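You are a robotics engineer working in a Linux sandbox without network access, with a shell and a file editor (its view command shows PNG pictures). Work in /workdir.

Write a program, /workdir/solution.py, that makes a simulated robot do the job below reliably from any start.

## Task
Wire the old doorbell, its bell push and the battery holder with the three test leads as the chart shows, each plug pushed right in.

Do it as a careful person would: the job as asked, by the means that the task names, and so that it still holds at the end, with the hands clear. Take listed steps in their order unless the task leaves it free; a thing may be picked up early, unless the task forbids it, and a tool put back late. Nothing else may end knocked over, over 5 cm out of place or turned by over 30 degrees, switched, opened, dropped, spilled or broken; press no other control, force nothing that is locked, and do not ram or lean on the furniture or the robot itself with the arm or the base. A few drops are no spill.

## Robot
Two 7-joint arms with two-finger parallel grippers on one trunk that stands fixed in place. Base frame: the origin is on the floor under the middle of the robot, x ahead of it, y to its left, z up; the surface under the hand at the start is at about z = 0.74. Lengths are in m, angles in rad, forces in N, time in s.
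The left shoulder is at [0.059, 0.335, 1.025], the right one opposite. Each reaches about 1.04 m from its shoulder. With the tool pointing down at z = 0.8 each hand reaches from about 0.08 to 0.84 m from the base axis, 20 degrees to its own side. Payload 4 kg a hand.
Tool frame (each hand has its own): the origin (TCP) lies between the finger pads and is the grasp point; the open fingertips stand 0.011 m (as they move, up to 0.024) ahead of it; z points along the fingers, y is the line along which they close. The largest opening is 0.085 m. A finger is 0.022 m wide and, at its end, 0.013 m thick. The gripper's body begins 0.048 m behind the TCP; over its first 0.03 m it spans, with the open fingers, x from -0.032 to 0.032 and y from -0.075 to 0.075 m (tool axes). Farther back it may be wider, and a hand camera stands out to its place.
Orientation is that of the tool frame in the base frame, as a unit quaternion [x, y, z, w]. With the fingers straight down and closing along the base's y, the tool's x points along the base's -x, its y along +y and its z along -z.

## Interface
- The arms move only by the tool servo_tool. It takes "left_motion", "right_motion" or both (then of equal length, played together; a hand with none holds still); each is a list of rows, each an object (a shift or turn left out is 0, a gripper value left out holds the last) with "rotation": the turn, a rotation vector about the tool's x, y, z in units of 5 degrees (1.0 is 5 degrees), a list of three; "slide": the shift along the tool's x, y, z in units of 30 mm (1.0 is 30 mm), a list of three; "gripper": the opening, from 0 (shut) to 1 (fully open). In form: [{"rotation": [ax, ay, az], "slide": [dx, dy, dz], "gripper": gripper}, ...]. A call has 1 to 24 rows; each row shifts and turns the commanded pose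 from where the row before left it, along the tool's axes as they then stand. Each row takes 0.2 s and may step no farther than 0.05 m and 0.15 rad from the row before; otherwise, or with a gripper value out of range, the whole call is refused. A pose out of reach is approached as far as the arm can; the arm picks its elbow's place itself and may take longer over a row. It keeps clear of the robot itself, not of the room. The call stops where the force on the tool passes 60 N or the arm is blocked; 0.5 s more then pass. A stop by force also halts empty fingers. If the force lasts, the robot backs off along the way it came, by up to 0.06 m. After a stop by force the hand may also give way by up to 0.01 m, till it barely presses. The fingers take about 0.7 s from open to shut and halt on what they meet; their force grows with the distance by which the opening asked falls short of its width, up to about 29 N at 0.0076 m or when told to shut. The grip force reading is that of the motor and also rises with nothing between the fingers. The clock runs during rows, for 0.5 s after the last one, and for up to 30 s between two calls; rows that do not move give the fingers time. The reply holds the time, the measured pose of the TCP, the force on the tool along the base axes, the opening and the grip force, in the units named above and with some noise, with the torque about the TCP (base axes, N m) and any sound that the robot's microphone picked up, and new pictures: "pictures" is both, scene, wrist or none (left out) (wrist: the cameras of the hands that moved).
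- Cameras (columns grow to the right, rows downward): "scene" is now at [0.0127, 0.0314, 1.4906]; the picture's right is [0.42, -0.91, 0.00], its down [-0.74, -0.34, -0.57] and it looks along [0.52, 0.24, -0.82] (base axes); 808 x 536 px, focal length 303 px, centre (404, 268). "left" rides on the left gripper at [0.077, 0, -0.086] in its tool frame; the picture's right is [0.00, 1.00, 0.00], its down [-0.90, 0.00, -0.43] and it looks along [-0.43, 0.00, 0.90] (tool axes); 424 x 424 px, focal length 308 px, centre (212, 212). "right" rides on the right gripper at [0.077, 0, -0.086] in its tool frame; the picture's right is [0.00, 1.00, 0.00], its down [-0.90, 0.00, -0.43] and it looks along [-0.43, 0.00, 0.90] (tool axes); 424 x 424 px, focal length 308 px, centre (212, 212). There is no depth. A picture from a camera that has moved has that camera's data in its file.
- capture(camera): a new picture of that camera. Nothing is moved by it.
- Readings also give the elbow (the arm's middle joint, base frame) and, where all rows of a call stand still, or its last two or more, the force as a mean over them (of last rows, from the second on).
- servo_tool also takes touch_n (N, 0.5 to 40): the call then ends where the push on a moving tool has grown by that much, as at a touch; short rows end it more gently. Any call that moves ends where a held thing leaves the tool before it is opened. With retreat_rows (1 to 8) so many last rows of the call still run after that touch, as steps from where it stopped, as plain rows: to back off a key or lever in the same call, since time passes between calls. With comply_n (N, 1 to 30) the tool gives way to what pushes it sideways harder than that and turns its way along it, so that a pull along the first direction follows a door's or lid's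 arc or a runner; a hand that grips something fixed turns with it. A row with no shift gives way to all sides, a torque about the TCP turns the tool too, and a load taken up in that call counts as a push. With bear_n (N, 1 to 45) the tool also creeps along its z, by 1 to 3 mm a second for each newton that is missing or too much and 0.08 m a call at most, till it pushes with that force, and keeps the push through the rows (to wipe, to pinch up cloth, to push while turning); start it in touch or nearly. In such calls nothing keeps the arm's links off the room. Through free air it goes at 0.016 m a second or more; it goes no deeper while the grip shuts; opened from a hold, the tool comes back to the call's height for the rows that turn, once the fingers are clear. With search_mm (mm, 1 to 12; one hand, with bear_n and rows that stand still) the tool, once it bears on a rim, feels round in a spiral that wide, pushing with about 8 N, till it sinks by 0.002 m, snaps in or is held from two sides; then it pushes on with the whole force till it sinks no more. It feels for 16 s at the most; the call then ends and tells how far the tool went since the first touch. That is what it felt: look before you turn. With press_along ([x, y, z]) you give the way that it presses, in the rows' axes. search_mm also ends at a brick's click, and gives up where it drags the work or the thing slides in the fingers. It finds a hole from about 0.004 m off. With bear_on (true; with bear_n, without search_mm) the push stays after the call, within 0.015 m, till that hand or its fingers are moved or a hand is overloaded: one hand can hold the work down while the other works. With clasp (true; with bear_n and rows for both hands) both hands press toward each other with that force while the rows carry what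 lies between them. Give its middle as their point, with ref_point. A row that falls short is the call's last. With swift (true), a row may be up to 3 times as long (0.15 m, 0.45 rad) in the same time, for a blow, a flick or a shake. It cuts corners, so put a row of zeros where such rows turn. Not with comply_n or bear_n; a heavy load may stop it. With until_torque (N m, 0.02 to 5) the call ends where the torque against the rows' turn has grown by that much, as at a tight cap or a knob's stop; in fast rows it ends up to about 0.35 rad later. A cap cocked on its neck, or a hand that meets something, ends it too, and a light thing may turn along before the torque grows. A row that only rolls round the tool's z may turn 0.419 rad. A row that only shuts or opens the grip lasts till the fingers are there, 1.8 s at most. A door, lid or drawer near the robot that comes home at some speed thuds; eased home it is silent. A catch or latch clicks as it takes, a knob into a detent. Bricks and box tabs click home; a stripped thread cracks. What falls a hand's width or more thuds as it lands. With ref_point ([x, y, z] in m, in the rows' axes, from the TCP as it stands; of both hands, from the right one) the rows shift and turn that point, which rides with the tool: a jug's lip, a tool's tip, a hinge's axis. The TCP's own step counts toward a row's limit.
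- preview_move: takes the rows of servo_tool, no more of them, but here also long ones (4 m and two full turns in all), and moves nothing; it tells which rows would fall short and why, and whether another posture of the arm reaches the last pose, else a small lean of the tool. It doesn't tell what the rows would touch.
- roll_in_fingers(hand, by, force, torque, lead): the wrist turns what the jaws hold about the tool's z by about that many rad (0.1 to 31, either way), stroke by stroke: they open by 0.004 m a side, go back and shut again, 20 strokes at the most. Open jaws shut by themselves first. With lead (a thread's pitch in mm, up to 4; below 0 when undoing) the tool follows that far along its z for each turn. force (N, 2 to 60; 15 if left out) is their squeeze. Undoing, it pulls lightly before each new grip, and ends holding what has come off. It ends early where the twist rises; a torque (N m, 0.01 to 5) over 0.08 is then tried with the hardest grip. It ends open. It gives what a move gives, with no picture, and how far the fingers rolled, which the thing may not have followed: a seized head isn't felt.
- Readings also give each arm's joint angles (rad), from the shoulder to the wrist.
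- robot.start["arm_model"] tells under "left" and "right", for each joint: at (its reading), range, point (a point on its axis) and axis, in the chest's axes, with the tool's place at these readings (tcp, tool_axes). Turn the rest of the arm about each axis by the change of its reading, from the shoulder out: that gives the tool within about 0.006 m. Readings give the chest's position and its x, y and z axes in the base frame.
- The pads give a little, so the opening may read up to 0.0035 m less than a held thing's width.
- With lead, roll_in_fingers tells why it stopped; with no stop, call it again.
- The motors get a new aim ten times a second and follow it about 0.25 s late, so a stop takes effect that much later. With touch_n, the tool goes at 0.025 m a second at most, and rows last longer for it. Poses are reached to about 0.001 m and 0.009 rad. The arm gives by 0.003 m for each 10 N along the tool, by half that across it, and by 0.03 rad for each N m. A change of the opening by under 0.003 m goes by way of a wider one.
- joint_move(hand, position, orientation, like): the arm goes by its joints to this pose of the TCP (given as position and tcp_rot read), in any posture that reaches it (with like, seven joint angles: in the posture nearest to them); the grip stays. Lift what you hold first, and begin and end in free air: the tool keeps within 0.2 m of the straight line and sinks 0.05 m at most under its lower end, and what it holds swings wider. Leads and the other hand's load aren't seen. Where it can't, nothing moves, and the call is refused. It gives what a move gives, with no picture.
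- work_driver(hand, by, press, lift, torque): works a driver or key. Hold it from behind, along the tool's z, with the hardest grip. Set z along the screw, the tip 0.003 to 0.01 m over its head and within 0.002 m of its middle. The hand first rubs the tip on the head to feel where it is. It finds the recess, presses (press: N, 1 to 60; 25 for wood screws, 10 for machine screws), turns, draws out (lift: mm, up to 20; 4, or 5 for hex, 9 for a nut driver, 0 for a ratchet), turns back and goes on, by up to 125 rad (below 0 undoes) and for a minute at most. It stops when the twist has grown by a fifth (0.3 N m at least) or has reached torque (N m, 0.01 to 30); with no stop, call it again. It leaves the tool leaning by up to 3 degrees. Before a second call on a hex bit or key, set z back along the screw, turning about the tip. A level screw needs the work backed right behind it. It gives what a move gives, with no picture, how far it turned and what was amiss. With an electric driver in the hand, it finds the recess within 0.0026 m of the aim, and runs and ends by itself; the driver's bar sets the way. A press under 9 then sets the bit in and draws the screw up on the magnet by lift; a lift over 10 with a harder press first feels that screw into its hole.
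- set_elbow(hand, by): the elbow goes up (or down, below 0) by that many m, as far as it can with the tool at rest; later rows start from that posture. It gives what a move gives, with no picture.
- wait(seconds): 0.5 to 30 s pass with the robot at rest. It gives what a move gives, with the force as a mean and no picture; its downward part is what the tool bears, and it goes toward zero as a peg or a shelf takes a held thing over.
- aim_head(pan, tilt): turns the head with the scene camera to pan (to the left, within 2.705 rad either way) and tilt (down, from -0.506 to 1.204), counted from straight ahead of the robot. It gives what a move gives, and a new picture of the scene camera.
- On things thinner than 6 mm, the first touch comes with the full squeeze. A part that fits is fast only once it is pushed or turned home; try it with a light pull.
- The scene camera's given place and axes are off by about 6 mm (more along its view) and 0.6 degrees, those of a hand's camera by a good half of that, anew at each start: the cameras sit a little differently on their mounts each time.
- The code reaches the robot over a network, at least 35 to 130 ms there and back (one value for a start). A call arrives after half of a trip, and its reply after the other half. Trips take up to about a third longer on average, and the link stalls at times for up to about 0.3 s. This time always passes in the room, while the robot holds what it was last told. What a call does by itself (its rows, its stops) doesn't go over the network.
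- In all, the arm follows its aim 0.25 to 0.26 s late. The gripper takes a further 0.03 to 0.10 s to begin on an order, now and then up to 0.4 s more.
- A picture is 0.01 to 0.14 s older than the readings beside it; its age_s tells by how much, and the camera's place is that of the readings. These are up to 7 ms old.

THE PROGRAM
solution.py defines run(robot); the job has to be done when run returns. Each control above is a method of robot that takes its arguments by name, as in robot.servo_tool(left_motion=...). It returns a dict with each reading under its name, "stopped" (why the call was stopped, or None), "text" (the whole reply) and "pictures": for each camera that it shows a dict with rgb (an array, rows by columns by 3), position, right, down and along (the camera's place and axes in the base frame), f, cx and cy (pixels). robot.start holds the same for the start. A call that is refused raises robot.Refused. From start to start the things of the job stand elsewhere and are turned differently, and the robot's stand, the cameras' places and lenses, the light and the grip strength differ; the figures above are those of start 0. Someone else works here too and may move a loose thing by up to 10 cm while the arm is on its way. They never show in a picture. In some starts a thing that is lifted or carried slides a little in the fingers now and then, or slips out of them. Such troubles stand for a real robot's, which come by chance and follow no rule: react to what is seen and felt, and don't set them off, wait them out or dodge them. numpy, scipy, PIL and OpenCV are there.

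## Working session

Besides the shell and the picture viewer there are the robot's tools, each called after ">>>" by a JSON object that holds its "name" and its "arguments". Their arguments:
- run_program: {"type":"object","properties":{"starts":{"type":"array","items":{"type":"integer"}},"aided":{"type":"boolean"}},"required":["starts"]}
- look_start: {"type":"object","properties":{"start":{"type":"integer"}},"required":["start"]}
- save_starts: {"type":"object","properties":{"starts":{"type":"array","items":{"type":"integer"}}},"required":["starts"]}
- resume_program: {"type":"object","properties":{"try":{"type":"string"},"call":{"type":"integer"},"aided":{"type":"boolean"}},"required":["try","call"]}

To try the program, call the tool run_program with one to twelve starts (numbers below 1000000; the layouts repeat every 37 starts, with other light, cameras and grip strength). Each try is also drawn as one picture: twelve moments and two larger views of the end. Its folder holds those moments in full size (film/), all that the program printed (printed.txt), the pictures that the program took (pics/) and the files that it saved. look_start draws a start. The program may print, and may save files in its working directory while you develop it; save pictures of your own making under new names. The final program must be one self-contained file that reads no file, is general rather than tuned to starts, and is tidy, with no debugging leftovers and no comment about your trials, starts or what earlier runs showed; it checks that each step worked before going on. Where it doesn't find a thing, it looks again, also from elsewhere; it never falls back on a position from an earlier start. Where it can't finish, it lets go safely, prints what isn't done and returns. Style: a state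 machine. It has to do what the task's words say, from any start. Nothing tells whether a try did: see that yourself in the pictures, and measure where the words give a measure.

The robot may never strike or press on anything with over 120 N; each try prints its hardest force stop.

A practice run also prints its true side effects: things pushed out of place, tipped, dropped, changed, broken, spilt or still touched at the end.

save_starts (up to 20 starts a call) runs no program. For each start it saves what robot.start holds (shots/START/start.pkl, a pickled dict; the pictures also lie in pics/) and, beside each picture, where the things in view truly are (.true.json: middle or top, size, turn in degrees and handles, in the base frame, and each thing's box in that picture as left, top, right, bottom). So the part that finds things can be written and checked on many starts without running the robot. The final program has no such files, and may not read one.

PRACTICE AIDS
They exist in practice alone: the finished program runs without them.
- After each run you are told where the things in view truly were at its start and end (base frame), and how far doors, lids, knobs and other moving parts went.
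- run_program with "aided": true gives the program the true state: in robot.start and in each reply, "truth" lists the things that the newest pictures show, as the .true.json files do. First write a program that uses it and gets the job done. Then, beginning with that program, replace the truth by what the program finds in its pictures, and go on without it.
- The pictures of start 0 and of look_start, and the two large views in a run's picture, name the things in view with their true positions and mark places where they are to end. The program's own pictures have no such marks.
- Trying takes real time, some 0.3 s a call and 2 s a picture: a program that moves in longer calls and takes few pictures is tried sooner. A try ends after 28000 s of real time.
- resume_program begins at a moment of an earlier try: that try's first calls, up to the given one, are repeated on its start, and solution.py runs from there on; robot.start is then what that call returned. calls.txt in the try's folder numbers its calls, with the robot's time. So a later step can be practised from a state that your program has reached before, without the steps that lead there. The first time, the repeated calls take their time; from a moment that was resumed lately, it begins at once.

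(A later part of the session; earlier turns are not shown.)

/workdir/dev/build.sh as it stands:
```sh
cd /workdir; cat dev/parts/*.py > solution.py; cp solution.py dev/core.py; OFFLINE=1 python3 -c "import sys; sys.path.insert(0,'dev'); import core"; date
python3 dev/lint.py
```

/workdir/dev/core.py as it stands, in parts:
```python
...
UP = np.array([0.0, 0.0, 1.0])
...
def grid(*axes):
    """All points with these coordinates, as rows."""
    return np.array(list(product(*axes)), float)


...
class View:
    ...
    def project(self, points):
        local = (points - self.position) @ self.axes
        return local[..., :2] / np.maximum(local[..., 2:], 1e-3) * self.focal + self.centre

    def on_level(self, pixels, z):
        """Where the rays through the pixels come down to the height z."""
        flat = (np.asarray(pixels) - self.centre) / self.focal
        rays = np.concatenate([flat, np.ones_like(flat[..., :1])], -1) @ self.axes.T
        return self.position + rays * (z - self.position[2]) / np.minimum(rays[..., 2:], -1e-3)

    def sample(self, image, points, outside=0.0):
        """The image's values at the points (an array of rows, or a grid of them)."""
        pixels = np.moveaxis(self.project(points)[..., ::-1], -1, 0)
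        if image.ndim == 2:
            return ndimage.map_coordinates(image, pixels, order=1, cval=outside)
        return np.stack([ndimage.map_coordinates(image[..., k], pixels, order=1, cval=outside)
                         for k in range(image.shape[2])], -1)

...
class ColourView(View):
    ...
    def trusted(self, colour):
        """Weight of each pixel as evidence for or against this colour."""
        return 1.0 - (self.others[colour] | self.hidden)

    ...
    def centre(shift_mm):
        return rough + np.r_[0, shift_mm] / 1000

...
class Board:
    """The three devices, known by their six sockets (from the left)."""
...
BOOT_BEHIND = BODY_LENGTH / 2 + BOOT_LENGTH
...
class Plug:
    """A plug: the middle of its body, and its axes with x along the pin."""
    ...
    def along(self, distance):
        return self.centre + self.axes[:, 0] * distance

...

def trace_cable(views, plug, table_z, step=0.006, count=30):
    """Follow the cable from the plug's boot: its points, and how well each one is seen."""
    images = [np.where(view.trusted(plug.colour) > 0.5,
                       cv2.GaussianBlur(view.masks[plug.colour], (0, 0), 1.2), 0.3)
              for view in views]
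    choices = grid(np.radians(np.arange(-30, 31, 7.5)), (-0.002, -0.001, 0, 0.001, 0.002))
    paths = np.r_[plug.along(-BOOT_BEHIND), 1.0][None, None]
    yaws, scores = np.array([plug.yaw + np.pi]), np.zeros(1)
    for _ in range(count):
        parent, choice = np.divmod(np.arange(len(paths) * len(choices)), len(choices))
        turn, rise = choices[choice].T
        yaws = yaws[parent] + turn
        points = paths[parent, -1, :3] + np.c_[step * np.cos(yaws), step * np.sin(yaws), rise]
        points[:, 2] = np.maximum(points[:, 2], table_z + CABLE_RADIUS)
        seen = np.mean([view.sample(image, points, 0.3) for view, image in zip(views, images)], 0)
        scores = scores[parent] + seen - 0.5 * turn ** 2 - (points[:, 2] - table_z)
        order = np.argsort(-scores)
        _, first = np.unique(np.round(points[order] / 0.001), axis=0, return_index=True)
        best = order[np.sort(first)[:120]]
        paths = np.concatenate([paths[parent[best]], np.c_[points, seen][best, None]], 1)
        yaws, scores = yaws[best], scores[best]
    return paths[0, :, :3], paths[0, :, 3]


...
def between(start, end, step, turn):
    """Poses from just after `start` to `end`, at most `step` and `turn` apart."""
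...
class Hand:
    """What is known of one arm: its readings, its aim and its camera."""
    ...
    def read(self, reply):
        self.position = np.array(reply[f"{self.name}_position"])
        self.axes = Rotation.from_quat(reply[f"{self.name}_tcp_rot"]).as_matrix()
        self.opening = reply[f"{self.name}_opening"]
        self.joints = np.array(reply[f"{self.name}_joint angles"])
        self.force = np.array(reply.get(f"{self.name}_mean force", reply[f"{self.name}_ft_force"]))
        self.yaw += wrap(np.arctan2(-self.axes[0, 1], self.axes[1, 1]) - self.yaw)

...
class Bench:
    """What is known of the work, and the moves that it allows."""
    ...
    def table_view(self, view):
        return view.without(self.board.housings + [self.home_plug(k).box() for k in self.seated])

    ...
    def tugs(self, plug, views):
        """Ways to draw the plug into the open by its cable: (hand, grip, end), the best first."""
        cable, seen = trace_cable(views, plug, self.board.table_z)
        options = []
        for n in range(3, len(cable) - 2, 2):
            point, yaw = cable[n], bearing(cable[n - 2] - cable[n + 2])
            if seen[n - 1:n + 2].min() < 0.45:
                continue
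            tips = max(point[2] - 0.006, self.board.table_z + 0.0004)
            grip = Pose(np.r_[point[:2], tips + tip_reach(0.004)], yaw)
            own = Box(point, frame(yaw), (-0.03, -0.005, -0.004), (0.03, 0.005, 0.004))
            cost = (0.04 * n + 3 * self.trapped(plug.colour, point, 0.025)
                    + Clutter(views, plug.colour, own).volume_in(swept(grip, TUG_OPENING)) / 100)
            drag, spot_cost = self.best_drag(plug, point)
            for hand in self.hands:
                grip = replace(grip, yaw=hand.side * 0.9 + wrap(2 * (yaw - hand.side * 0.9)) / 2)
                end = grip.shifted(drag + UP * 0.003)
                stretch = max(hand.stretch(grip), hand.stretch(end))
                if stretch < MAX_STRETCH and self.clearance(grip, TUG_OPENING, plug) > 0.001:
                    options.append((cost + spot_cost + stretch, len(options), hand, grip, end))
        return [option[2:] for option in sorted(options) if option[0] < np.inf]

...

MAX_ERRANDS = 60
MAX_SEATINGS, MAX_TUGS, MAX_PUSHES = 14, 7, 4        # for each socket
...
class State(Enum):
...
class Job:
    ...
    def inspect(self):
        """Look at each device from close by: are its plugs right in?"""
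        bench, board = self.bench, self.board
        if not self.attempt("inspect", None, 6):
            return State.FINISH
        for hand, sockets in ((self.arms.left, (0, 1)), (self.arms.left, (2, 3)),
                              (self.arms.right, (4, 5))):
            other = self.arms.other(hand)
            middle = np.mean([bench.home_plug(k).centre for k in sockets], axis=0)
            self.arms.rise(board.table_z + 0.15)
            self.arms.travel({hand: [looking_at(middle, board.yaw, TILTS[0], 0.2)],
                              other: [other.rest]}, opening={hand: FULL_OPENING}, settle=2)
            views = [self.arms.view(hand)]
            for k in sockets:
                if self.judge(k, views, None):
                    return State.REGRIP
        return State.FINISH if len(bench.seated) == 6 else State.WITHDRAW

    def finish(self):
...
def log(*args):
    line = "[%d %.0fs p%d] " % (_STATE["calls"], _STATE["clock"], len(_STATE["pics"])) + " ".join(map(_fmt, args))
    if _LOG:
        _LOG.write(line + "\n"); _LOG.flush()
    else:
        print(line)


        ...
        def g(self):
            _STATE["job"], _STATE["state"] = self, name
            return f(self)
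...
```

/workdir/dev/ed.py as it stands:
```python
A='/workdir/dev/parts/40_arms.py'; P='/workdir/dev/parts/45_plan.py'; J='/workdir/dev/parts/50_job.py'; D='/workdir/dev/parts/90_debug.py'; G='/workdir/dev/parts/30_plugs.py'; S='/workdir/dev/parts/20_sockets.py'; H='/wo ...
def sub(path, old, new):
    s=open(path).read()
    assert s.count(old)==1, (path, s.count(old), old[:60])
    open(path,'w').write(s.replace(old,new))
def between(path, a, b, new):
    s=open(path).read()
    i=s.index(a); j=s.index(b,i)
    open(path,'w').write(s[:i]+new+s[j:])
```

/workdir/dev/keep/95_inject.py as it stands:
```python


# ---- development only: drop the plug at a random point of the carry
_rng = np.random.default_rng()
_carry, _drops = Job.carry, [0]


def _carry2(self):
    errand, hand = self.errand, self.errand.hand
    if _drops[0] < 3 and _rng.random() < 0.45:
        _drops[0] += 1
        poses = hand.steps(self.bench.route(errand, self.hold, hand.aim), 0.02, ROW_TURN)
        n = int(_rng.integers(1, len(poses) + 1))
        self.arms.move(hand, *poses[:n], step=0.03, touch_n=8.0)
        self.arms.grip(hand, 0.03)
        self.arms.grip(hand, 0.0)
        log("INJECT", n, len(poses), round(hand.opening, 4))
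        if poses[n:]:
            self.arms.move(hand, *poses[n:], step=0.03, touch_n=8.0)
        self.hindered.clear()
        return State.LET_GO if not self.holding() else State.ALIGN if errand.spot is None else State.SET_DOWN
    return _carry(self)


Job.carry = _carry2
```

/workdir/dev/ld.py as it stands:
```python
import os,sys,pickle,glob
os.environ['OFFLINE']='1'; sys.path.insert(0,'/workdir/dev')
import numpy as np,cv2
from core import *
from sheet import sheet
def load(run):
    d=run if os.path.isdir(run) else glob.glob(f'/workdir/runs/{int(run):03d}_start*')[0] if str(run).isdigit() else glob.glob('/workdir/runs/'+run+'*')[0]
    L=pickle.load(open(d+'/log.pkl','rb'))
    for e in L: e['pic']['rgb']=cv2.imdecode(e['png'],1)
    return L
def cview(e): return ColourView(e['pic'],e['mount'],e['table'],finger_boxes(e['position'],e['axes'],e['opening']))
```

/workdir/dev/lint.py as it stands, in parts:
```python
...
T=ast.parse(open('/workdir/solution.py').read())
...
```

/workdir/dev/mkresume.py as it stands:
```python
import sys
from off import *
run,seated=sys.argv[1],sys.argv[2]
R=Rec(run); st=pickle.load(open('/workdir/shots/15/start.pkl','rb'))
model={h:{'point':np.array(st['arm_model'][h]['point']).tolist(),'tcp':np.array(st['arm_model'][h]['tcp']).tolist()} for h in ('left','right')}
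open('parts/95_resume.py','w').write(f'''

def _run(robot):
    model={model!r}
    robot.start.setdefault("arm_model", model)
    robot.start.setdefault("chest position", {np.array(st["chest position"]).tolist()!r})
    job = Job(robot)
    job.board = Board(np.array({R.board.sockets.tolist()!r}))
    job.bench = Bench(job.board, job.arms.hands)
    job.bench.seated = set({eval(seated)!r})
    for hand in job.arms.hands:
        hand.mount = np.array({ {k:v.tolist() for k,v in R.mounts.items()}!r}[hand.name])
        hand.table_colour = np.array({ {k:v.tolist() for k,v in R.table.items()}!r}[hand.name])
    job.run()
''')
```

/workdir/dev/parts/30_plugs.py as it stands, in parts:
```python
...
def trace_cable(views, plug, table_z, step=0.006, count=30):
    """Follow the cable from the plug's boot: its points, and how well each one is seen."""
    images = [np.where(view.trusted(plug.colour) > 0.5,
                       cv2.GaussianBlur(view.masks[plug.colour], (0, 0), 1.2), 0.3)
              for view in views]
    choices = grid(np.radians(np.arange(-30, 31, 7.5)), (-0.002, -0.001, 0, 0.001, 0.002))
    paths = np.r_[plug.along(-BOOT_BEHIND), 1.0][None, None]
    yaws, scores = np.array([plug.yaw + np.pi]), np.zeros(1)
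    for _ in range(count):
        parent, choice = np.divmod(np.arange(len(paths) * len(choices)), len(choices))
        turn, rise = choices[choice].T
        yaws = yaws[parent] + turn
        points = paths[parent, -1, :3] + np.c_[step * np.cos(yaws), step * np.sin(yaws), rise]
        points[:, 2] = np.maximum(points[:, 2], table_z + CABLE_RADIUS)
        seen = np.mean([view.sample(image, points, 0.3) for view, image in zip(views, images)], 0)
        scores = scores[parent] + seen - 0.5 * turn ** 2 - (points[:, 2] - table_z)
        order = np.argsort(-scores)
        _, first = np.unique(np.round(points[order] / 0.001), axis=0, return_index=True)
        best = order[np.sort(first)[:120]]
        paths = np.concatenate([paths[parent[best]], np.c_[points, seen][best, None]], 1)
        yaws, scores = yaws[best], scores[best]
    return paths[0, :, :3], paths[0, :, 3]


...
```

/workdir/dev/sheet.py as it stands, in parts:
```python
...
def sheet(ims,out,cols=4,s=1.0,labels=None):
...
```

View /workdir/view/a.png

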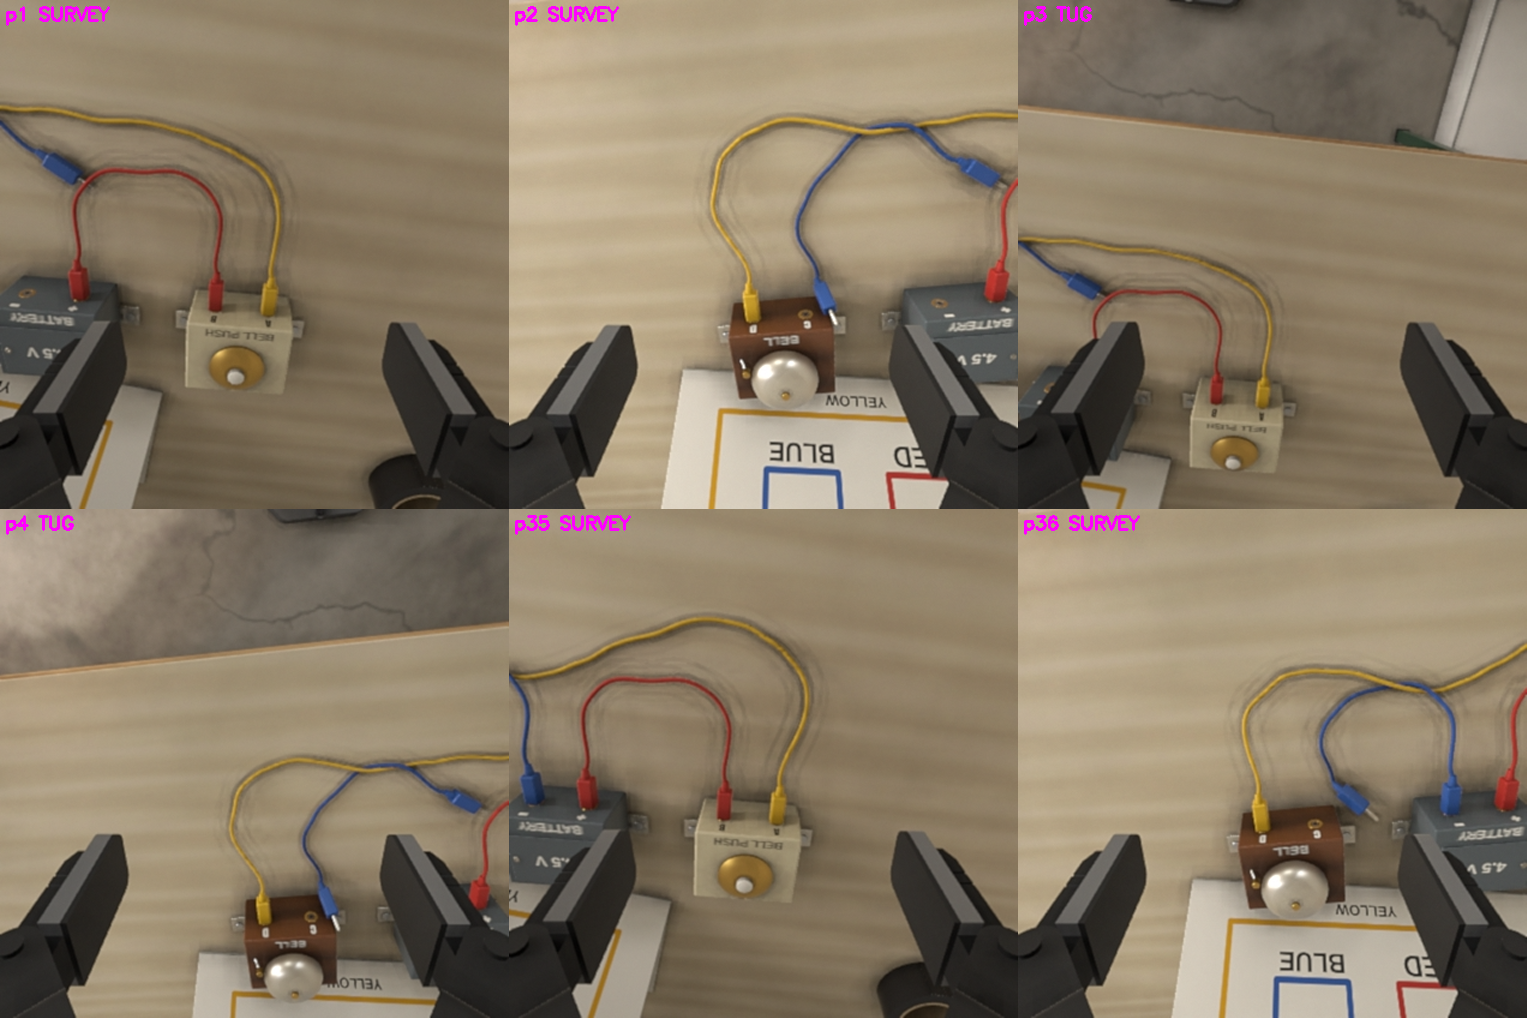

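```bash
cd /workdir/dev && python3 - <<'E'
from ed import *
between(G,"def trace_cable","    for _ in range(count):",'''def trace_cable(views, plug, table_z, step=0.006, count=30):
    """Follow the cable from the plug's boot: its points, and how well each one is seen."""
    images = [np.dstack([cv2.GaussianBlur(view.masks[plug.colour], (0, 0), 1.2),
                         np.ones(view.hidden.shape)]) * view.trusted(plug.colour)[..., None]
              for view in views]
    choices = grid(np.radians(np.arange(-30, 31, 7.5)), (-0.002, -0.001, 0, 0.001, 0.002))
    boot = plug.along(-BOOT_BEHIND)
    starts = [view.on_level(view.project(boot), boot[2] + up)
              for view in views for up in (0.0, 0.008, 0.016, 0.024)]
    paths = np.c_[starts, np.ones(len(starts))][:, None]
    yaws, scores = np.full(len(starts), plug.yaw + np.pi), np.zeros(len(starts))
''')
sub(G,'''        seen = np.mean([view.sample(image, points, 0.3) for view, image in zip(views, images)], 0)
''','''        coloured, in_sight = sum(view.sample(image, points) for view, image in zip(views, images)).T
        seen = (coloured + 0.3) / (in_sight + 1)
''')
sub(J,'''        return State.FINISH if len(bench.seated) == 6 else State.WITHDRAW
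''','''        for what, k in product(("seat", "park", "tug"), range(6)):
            self.tries[what, k] = 0      # whatever is left is begun afresh
        return State.FINISH if len(bench.seated) == 6 else State.WITHDRAW
''')
sub(J,"MAX_ERRANDS = 60","MAX_ERRANDS = 80")
E
cp core.py core_old.py; rm parts/95_resume.py; sh build.sh; cat > t_tug2.py <<'E'
from off import *
import core,core_old,re
st=pickle.load(open('/workdir/shots/15/start.pkl','rb'))
ims=[];names=[]
cases=[]
for d in sorted(d for n in (19,23,24,30,31,32) for d in glob.glob(f'/workdir/runs/{n:03d}_*')):
    txt=open(d+'/log.txt').read()
    ms=[(int(m[1]),np.array([float(m[2]),float(m[3])])) for m in re.finditer(r'p(\d+)\] tug <\w (\S+) (\S+)',txt)]
    if '032' in d: ms=[(4,np.array([.7175,-.12]))]
    cases+=[(d,)+m for m in ms]
print(len(cases))
for d,i,xy in cases[-20:]:
    L=load(d); e=L[i-1]
    b=Bench(Board(e['sockets']),(Hand('left',st),Hand('right',st))); b.seated=e['seated']; b.loose=[Plug(*q) for q in e['loose']]
    k=i-3
    while k>0 and L[k-1]['state']=='SURVEY': k-=1
    V=[b.table_view(cview(L[j])) for j in (k,k+1,i-2,i-1)]
    plug=min(b.loose,key=lambda q:np.linalg.norm(q.centre[:2]-xy))
    v=V[3] if plug.centre[1]<0.03 else V[2]
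    im=cv2.resize(v.rgb,None,fx=2,fy=2); out=[]
    for mod,col in ((core_old,(255,255,255)),(core,(0,255,0))):
        c,s=mod.trace_cable(V,plug,b.board.table_z); out.append((int((s>.45).sum()),round(float(c[:,2].max()-b.board.table_z)*1000)))
        for p,q in zip(v.project(c),s): cv2.circle(im,tuple((p*2+.5).astype(int)),4 if mod is core_old else 2,col if q>.45 else (0,0,0),1 if mod is core_old else -1)
    m=np.clip((v.project(c).mean(0)*2).astype(int),160,848-160)
    ims.append(im[m[1]-160:m[1]+160,m[0]-160:m[0]+160]); names.append(d[15:17]+d[23:27]+f'/{i}'); print(names[-1],out,len(b.tugs(plug,V)))
sheet(ims,'/workdir/view/a.png',5,1.0,names)
E
python3 t_tug2.py
```

```text
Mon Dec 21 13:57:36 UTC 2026
unused: []
unused members: []
15
1964/30 [(25, 7), (27, 7)] 0
1967/54 [(26, 7), (31, 8)] 0
24104/46 [(31, 15), (31, 15)] 0
24104/54 [(31, 14), (31, 13)] 0
24104/88 [(31, 12), (31, 12)] 0
304817/4 [(15, 11), (23, 35)] 0
304817/8 [(16, 9), (23, 32)] 0
304817/12 [(19, 9), (21, 31)] 0
304817/31 [(17, 8), (28, 7)] 0
304817/35 [(11, 7), (25, 31)] 0
304817/39 [(9, 14), (27, 31)] 0
304817/61 [(31, 33), (31, 31)] 0
314817/4 [(11, 11), (23, 27)] 0
314817/8 [(21, 11), (23, 34)] 0
324817/4 [(1, 11), (13, 29)] 0
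numpy/_core/fromnumeric.py:3860: RuntimeWarning: Mean of empty slice.
  return _methods._mean(a, axis=axis, dtype=dtype,
numpy/_core/_methods.py:144: RuntimeWarning: invalid value encountered in scalar divide
  ret = ret.dtype.type(ret / rcount)
```

View /workdir/view/a.png

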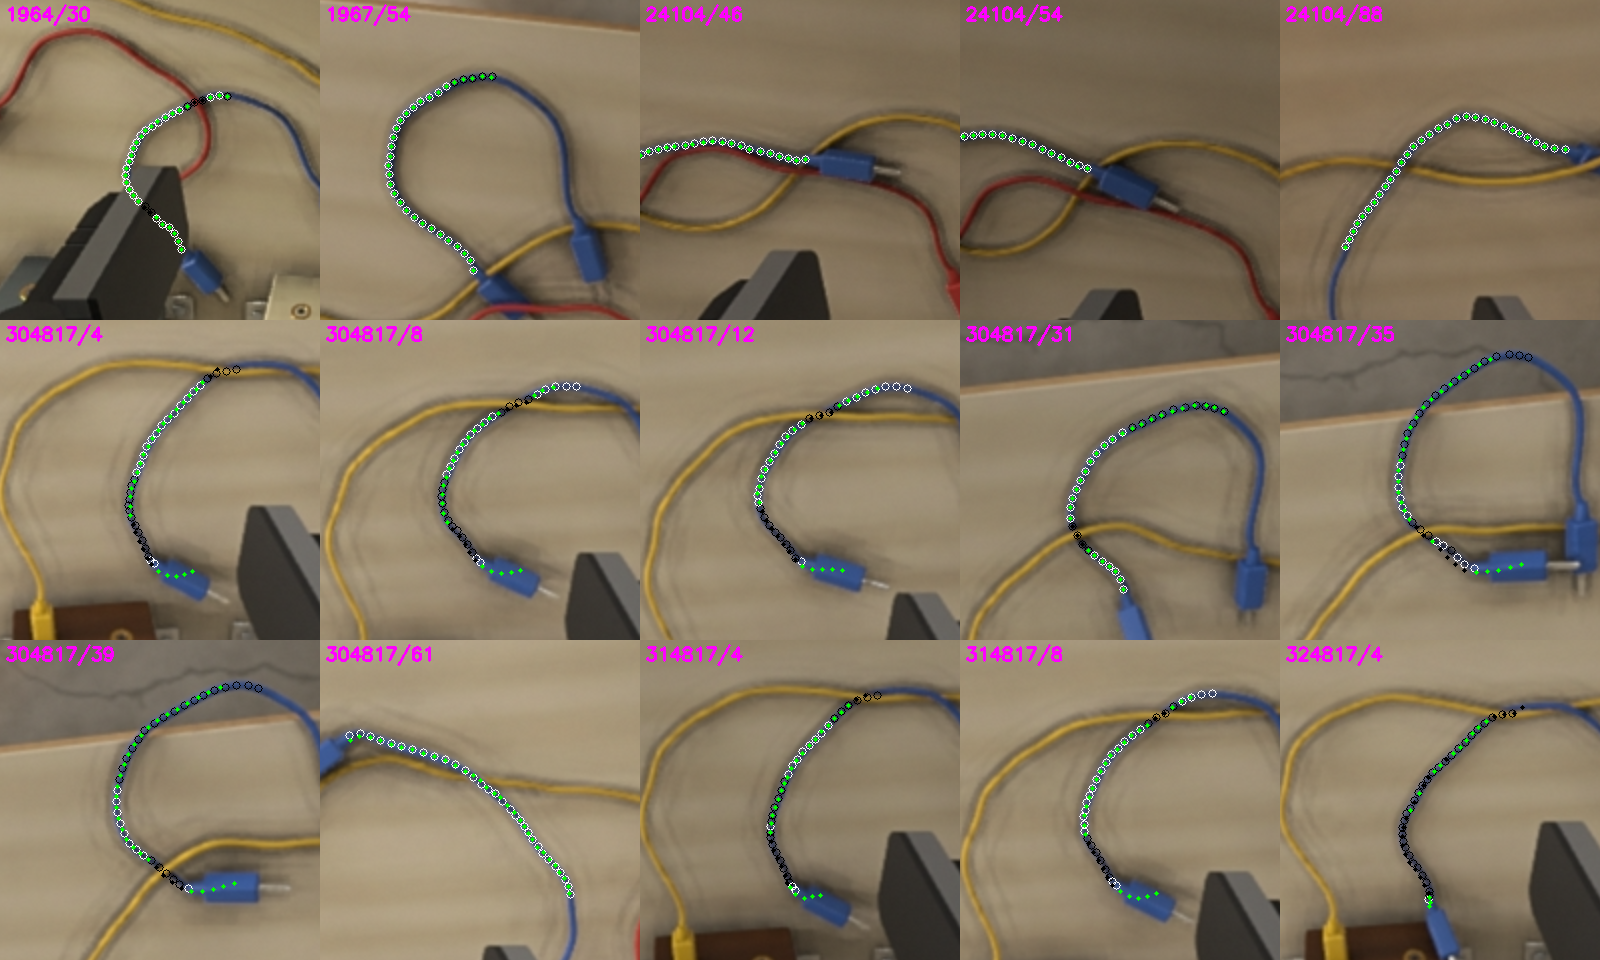

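```bash
cd /workdir/dev && python3 - <<'E'
from ed import *
between(G,"    boot = plug.along(-BOOT_BEHIND)\n    starts","    for _ in range(count):",'''    paths = np.r_[plug.along(-BOOT_BEHIND), 1.0][None, None]
    yaws, scores = np.array([plug.yaw + np.pi]), np.zeros(1)
''')
sub(P,'''            if seen[n - 1:n + 2].min() < 0.45:
                continue
''','''            certainty = seen[n - 1:n + 2].min()
            if certainty < 0.38:
                continue
''')
sub(P,"cost = (0.04 * n + 3 * self.trapped","cost = (0.04 * n - certainty + 3 * self.trapped")
s=open('t_tug2.py').read().replace("    plug=min(","    b.views=V[:2]\n    plug=min(").replace(".45",".38").replace("print(names[-1],out,len(b.tugs(plug,V)))","T=b.tugs(plug,V); print(names[-1],out,len(T)); [cv2.circle(im,tuple((v.project(g.position-UP*0.02)*2).astype(int)),9,(255,0,255),2) for _,g,_ in T[:1]]")
open('t_tug2.py','w').write(s)
E
sh build.sh; python3 t_tug2.py
```

```text
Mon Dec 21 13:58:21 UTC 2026
unused: []
unused members: []
15
1964/30 [(27, 7), (27, 7)] 14
1967/54 [(31, 7), (31, 8)] 26
24104/46 [(31, 15), (31, 15)] 25
24104/54 [(31, 14), (31, 13)] 25
24104/88 [(31, 12), (31, 12)] 26
304817/4 [(22, 11), (23, 11)] 15
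304817/8 [(23, 9), (24, 9)] 16
304817/12 [(24, 9), (24, 9)] 14
304817/31 [(28, 8), (30, 7)] 22
304817/35 [(29, 7), (29, 7)] 20
304817/39 [(27, 14), (28, 14)] 16
304817/61 [(31, 33), (31, 33)] 26
314817/4 [(23, 11), (24, 11)] 15
314817/8 [(25, 11), (25, 11)] 16
324817/4 [(20, 11), (21, 11)] 12
```

View /workdir/view/a.png

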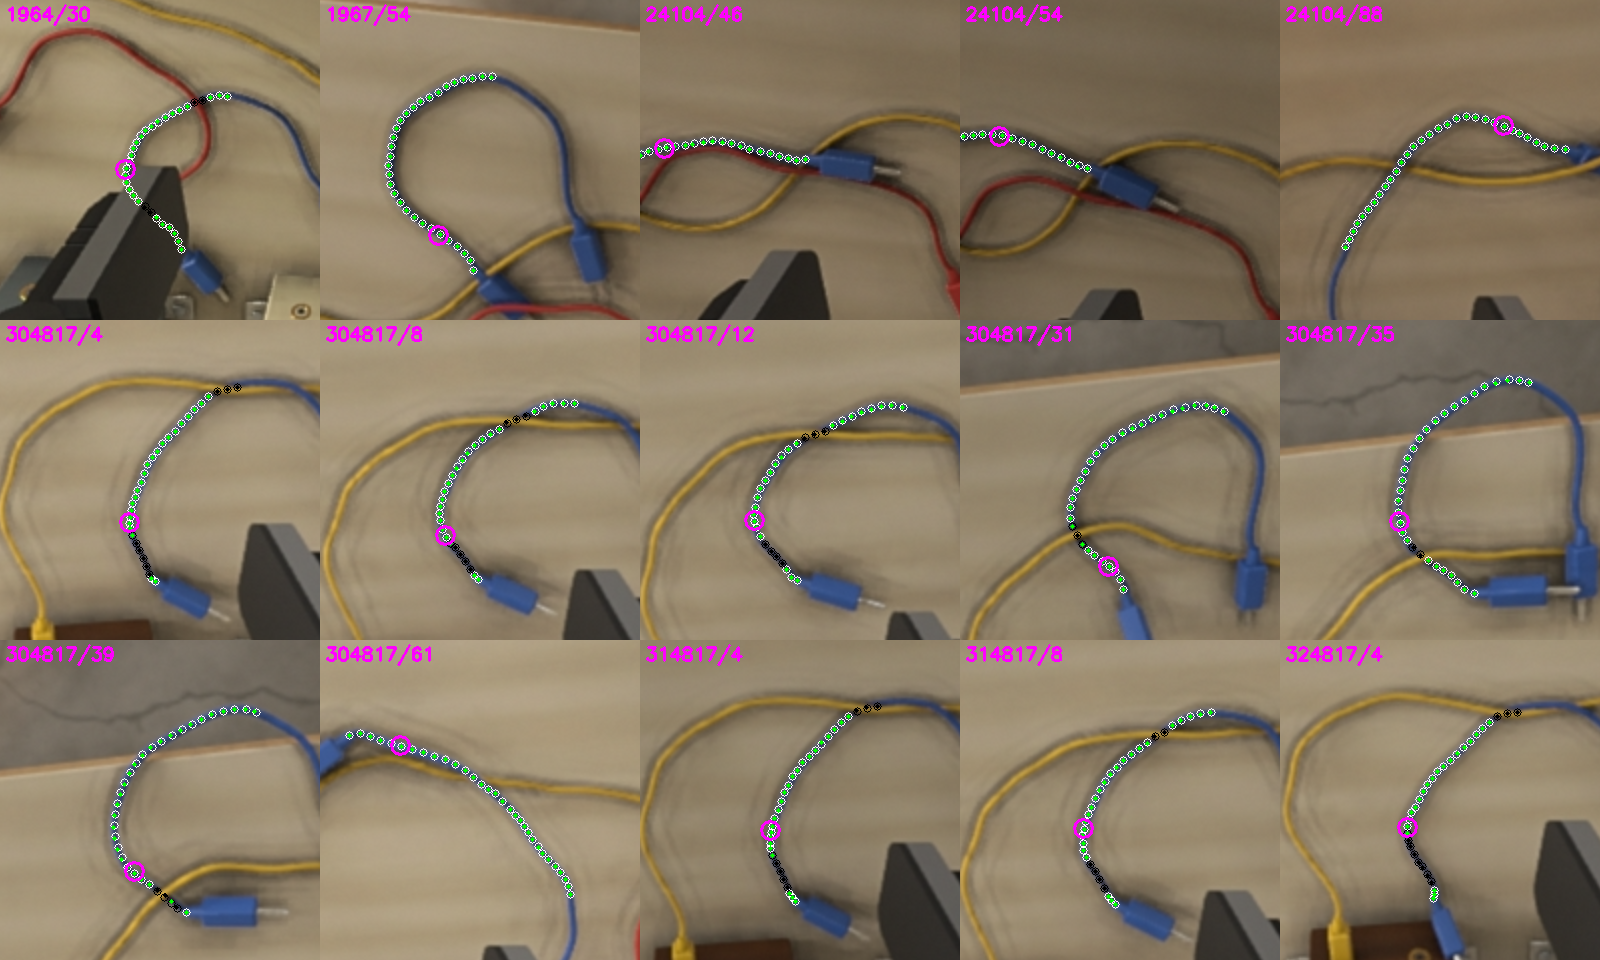

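```bash
cd /workdir/dev && python3 mkresume.py 027_start481792 '[0,1,2,5]' && sh build.sh
```

```text
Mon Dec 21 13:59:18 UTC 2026
unused: []
unused members: []
```

>>> {"name": "resume_program", "arguments": {"try": "027_start481792", "call": 189}}

```text
start 481792: the program ran to its end; ended at 582 s after 143 calls; force stops 0; side effects: none; picture: runs/033_start481792/film.png
truly, at the start (base frame, m): red test lead middle [0.56, -0.125, 0.743]; red test plug middle [0.633, -0.042, 0.747], turned -74.0 degrees; red test plug middle [0.666, -0.158, 0.747], turned -74.0 degrees; blue test lead middle [0.518, 0.123, 0.744]; blue test plug middle [0.626, 0.152, 0.747], turned -106.0 degrees; blue test plug middle [0.587, 0.039, 0.747], turned -107.0 degrees; yellow test lead middle [0.503, 0.025, 0.743]; yellow test plug middle [0.686, 0.235, 0.747], turned -101.0 degrees; yellow test plug middle [0.59, -0.241, 0.747], turned -102.0 degrees
truly, at the end (base frame, m): red test lead middle [0.621, 0.115, 0.765]; red test plug middle [0.712, 0.183, 0.776], turned -90.0 degrees; red test plug middle [0.712, 0.047, 0.776], turned -90.0 degrees; blue test lead middle [0.624, -0.068, 0.772]; blue test plug middle [0.712, -0.007, 0.776], turned -90.0 degrees; blue test plug middle [0.712, -0.143, 0.776], turned -91.0 degrees; yellow test lead middle [0.587, 0.04, 0.755]; yellow test plug middle [0.712, 0.237, 0.776], turned -90.0 degrees; yellow test plug middle [0.712, -0.197, 0.776], turned -90.0 degrees
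The blue plug for bell C sits askew in the fingers and is set down to be gripped anew.
All six plugs are right in.
```

>>> {"name": "resume_program", "arguments": {"try": "027_start481792", "call": 272}}

```text
start 481792: the program ran to its end; ended at 825 s after 214 calls; force stops 0; side effects: none; picture: runs/034_start481792/film.png
truly, at the start (base frame, m): red test lead middle [0.56, -0.125, 0.743]; red test plug middle [0.633, -0.042, 0.747], turned -74.0 degrees; red test plug middle [0.666, -0.158, 0.747], turned -74.0 degrees; blue test lead middle [0.518, 0.123, 0.744]; blue test plug middle [0.626, 0.152, 0.747], turned -106.0 degrees; blue test plug middle [0.587, 0.039, 0.747], turned -107.0 degrees; yellow test lead middle [0.503, 0.025, 0.743]; yellow test plug middle [0.686, 0.235, 0.747], turned -101.0 degrees; yellow test plug middle [0.59, -0.241, 0.747], turned -102.0 degrees
truly, at the end (base frame, m): red test lead middle [0.621, 0.115, 0.765]; red test plug middle [0.712, 0.183, 0.776], turned -90.0 degrees; red test plug middle [0.712, 0.047, 0.776], turned -90.0 degrees; blue test lead middle [0.625, -0.066, 0.765]; blue test plug middle [0.712, -0.007, 0.776], turned -90.0 degrees; blue test plug middle [0.712, -0.143, 0.776], turned -110.0 degrees; yellow test lead middle [0.586, 0.038, 0.753]; yellow test plug middle [0.712, 0.237, 0.776], turned -90.0 degrees; yellow test plug middle [0.712, -0.197, 0.776], turned -90.0 degrees
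The blue plug for bell C sits askew in the fingers and is set down to be gripped anew.
The blue plug for bell C sits askew in the fingers and is set down to be gripped anew.
The blue plug for bell C sits askew in the fingers and is set down to be gripped anew.
The blue plug for bell C sits askew in the fingers and is set down to be gripped anew.
All six plugs are right in.
```

```bash
cd /workdir && for r in 033 034; do echo == $r; cut -c1-170 runs/${r}_start481792/log.txt | grep -v -E "joints|attempt|options|limber|seat [0125]|aligned|survey"; done
```

```text
== 033
[12 352s p4] tug <b 0.7174 -0.1197 0.7473 y19 p0 m0.87> right [0.6195 -0.1405 0.7646] -21.96 [0.5537 -0.1165 0.7676] 0.0034
[18 360s p6] errand <b 0.6436 -0.0924 0.7473 y59 p0 m0.89> 4 right 20 -0.001 None
[22 369s p8] look <b 0.6419 -0.0935 0.7530 y63 p9 m0.91> hindrance 0 -0.001 0 False
[29 383s p8] gripped 8.377 0
[44 407s p12] tug <b 0.6458 -0.0917 0.7473 y59 p0 m0.89> right [0.5817 -0.1288 0.7646] 0.5618 [0.5441 -0.1151 0.7676] 0.0028
[50 414s p14] errand <b 0.6116 -0.0885 0.7473 y57 p0 m0.88> 4 right 14 -0.001 None
[57 433s p17] across <b 0.6094 -0.0904 0.7556 y59 p13 m0.91> 11.42 <b 0.6097 -0.0900 0.7547 y59 p21 m0.88> 29.11 -9.525 0.19
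[57 433s p17] look <b 0.6097 -0.0900 0.7547 y59 p21 m0.88> hindrance 0 -0.001 0 False
[62 443s p17] gripped -0.1126 0.0143
[63 456s p17] carried True [-0.6 -0.4 -0.9] 0.014
[64 456s p18] sight [-7.6 -5.9] 0.9833 0.8984
[67 461s p18]   ! stopped in row 11 (right hand): the force on the tool changed by as much as was asked; the None
[72 466s p20] errand <b 0.6363 -0.1445 0.7473 y24 p0 m0.86> 4 right 14 -0.001 None
[79 483s p23] across <b 0.6329 -0.1455 0.7579 y27 p16 m0.91> 15.46 <b 0.6341 -0.1449 0.7562 y27 p26 m0.90> 38.19 -42.23 0.19
[79 483s p23] look <b 0.6341 -0.1449 0.7562 y27 p26 m0.90> hindrance 0 -0.001 0 False
[83 493s p23] gripped 0.4333 0.0196
[84 503s p23] carried True [-0.5 0.6 0.0] 0.0196
[85 503s p24] sight [-1.3 -0.6] 1.156 0.8903
[87 509s p24] entered [11.1 0.8 0.3] [-1.8 0.3 1.9]
[88 512s p24] pushed [18.2 0.8 -1.0] [-11.2 0.5 2.8] 1
[89 513s p24] pushed [18.2 0.9 -1.1] [-15.3 -0.1 3.7] 1
[93 518s p25] seat 4 0.3841 0.7909
[97 522s p27] errand <b 0.5987 0.0232 0.7473 y46 p0 m0.88> 3 left 20 -0.001 None
[101 528s p29] look <b 0.5994 0.0227 0.7473 y45 p0 m0.87> hindrance 0 -0.001 0 True
[105 536s p29] gripped 0.4258 0.0141
[106 544s p29] carried True [-0.5 0.1 -0.9] 0.0141
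[107 544s p30] sight [0.9 2.9] 1.256 0.9358
[113 554s p30] entered [10.2 0.6 0.7] [-2.9 3.4 0.0]
[114 557s p30] pushed [17.2 0.7 -0.2] [-12.6 4.0 3.9] 1
[115 559s p30] pushed [17.2 0.8 -0.4] [-13.4 3.4 3.0] 1
[119 563s p31] seat 3 -0.1724 0.8998
[127 573s p33] seat 3 -0.6248 0.9039
[130 578s p34] seat 4 0.372 0.8632
[132 582s p34] elbow 0.306 INSPECT
[132 582s p34] real seconds 341.2
== 034
[12 461s p4] tug <b 0.6935 -0.0932 0.7473 y58 p0 m0.89> right [0.617 -0.1293 0.7654] -9.892 [0.577 -0.1293 0.7684] 0.0028
[18 468s p6] errand <b 0.6534 -0.1050 0.7473 y56 p0 m0.89> 4 right 20 -0.001 None
[22 476s p8] look <b 0.6506 -0.1061 0.7550 y61 p11 m0.90> hindrance 0 -0.001 0 False
[29 489s p8] gripped 8.103 0.0002
[45 514s p12] tug <b 0.6548 -0.1017 0.7473 y60 p0 m0.90> right [0.58 -0.1386 0.7646] -15 [0.5424 -0.1249 0.7676] 0.0028
[51 521s p14] errand <b 0.6217 -0.1054 0.7473 y57 p0 m0.88> 4 right 14 -0.001 None
[58 539s p17] across <b 0.6199 -0.1067 0.7550 y60 p14 m0.90> 10.77 <b 0.6202 -0.1063 0.7545 y60 p20 m0.89> 27.26 -8.581 0.19
[58 539s p17] look <b 0.6202 -0.1063 0.7545 y60 p20 m0.89> hindrance 0 -0.001 0 False
[62 548s p17] gripped -0.06674 0.0141
[63 560s p17] carried True [0.2 0.6 -0.2] 0.0141
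[64 560s p18] sight [-6.7 -11.6] 0.6516 0.9148
[67 565s p18]   ! stopped in row 8 (right hand): the force on the tool changed by as much as was asked; the  None
[74 574s p20] errand <b 0.6332 -0.1357 0.7473 y27 p0 m0.87> 4 right 14 -0.001 None
[81 592s p23] across <b 0.6311 -0.1370 0.7546 y27 p12 m0.90> -9.457 <b 0.6314 -0.1367 0.7542 y28 p19 m0.89> 24.29 -41.55 0.19
[81 592s p23] look <b 0.6314 -0.1367 0.7542 y28 p19 m0.89> hindrance 0 -0.001 0 False
[85 601s p23] gripped -0.9242 0.0139
[86 612s p23] carried True [0.7 1.3 -0.3] 0.0139
[87 612s p24] sight [-5.2 -3.2] 0.9887 0.9066
[90 617s p24]   ! stopped in row 10 (right hand): the force on the tool changed by as much as was asked; the None
[95 622s p26] errand <b 0.6373 -0.1409 0.7473 y26 p0 m0.87> 4 right 14 -0.001 None
[102 639s p29] across <b 0.6346 -0.1418 0.7561 y28 p13 m0.91> 12.31 <b 0.6353 -0.1415 0.7548 y28 p21 m0.89> 29.59 -40.43 0.19
[102 639s p29] look <b 0.6353 -0.1415 0.7548 y28 p21 m0.89> hindrance 0 -0.001 0 False
[106 648s p29] gripped 0.29 0.0138
[107 659s p29] carried True [0.7 0.1 -0.3] 0.0138
[108 659s p30] sight [-7.0 -4.0] 1.058 0.8976
[111 664s p30]   ! stopped in row 10 (right hand): the force on the tool changed by as much as was asked; the None
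[116 669s p32] errand <b 0.6367 -0.1441 0.7473 y26 p0 m0.87> 4 right 14 -0.001 None
[123 685s p35] across <b 0.6337 -0.1448 0.7564 y28 p14 m0.91> 13.72 <b 0.6345 -0.1444 0.7552 y28 p23 m0.90> 33.13 -40.8 0.19
[123 685s p35] look <b 0.6345 -0.1444 0.7552 y28 p23 m0.90> hindrance 0 -0.001 0 False
[127 694s p35] gripped 0.222 0.0191
[128 704s p35] carried True [-0.5 0.5 0.3] 0.0141
[129 704s p36] sight [-6.6 -6.9] 0.9403 0.9162
[132 710s p36]   ! stopped in row 11 (right hand): the force on the tool changed by as much as was asked; the None
[137 715s p38] errand <b 0.6372 -0.1448 0.7473 y21 p0 m0.85> 4 right 14 -0.001 None
[144 731s p41] across <b 0.6339 -0.1457 0.7574 y23 p14 m0.91> 14.25 <b 0.6350 -0.1453 0.7557 y23 p25 m0.89> 36.22 -46.06 0.19
[144 731s p41] look <b 0.6350 -0.1453 0.7557 y23 p25 m0.89> hindrance 0 -0.001 0 False
[148 740s p41] gripped -0.4128 0.0194
[149 751s p41] carried True [0.3 0.7 0.1] 0.0194
[150 751s p42] sight [-2.2 -1.6] 1.07 0.8525
[154 758s p42] entered [9.7 0.5 0.6] [-2.4 1.5 2.0]
[155 762s p42] pushed [19.4 0.4 -0.8] [-9.8 0.4 1.8] 1
[156 763s p42] pushed [19.6 0.5 -0.8] [-12.7 -0.5 3.0] 1
[160 768s p43] seat 4 0.3309 0.9181
[164 771s p45] errand <b 0.6077 0.0196 0.7473 y39 p0 m0.88> 3 left 20 -0.001 None
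[168 776s p47] look <b 0.6082 0.0193 0.7473 y39 p0 m0.89> hindrance 0 -0.001 0 True
[173 784s p47] gripped -0.6495 0.0141
[174 792s p47] carried True [-0.3 0.2 0.5] 0.0141
[175 792s p48] sight [1.6 3.1] 1.206 0.9309
[180 801s p48] entered [10.3 0.7 0.3] [-3.8 2.6 2.6]
[181 804s p48] pushed [17.1 0.5 -0.1] [-14.8 3.6 3.3] 1
[182 806s p48] pushed [17.2 0.5 -0.3] [-16.2 3.1 3.8] 1
[186 810s p49] seat 3 -0.5724 0.9074
[192 817s p51] seat 3 -0.448 0.9042
[195 822s p52] seat 4 0.2379 0.9151
[197 825s p52] elbow 0.296 INSPECT
[197 825s p52] real seconds 540.8
```

```bash
cd /workdir/dev && rm parts/95_resume.py && cp keep/95_inject.py parts/95_inject.py && sh build.sh; python3 -c "print([37*k+l for k,l in zip(range(301,313),(15,30,19,17,27,29,7,31,6,18,21,35))])"
```

```text
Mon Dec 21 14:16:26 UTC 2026
unused: []
unused members: []
[11152, 11204, 11230, 11265, 11312, 11351, 11366, 11427, 11439, 11488, 11528, 11579]
```

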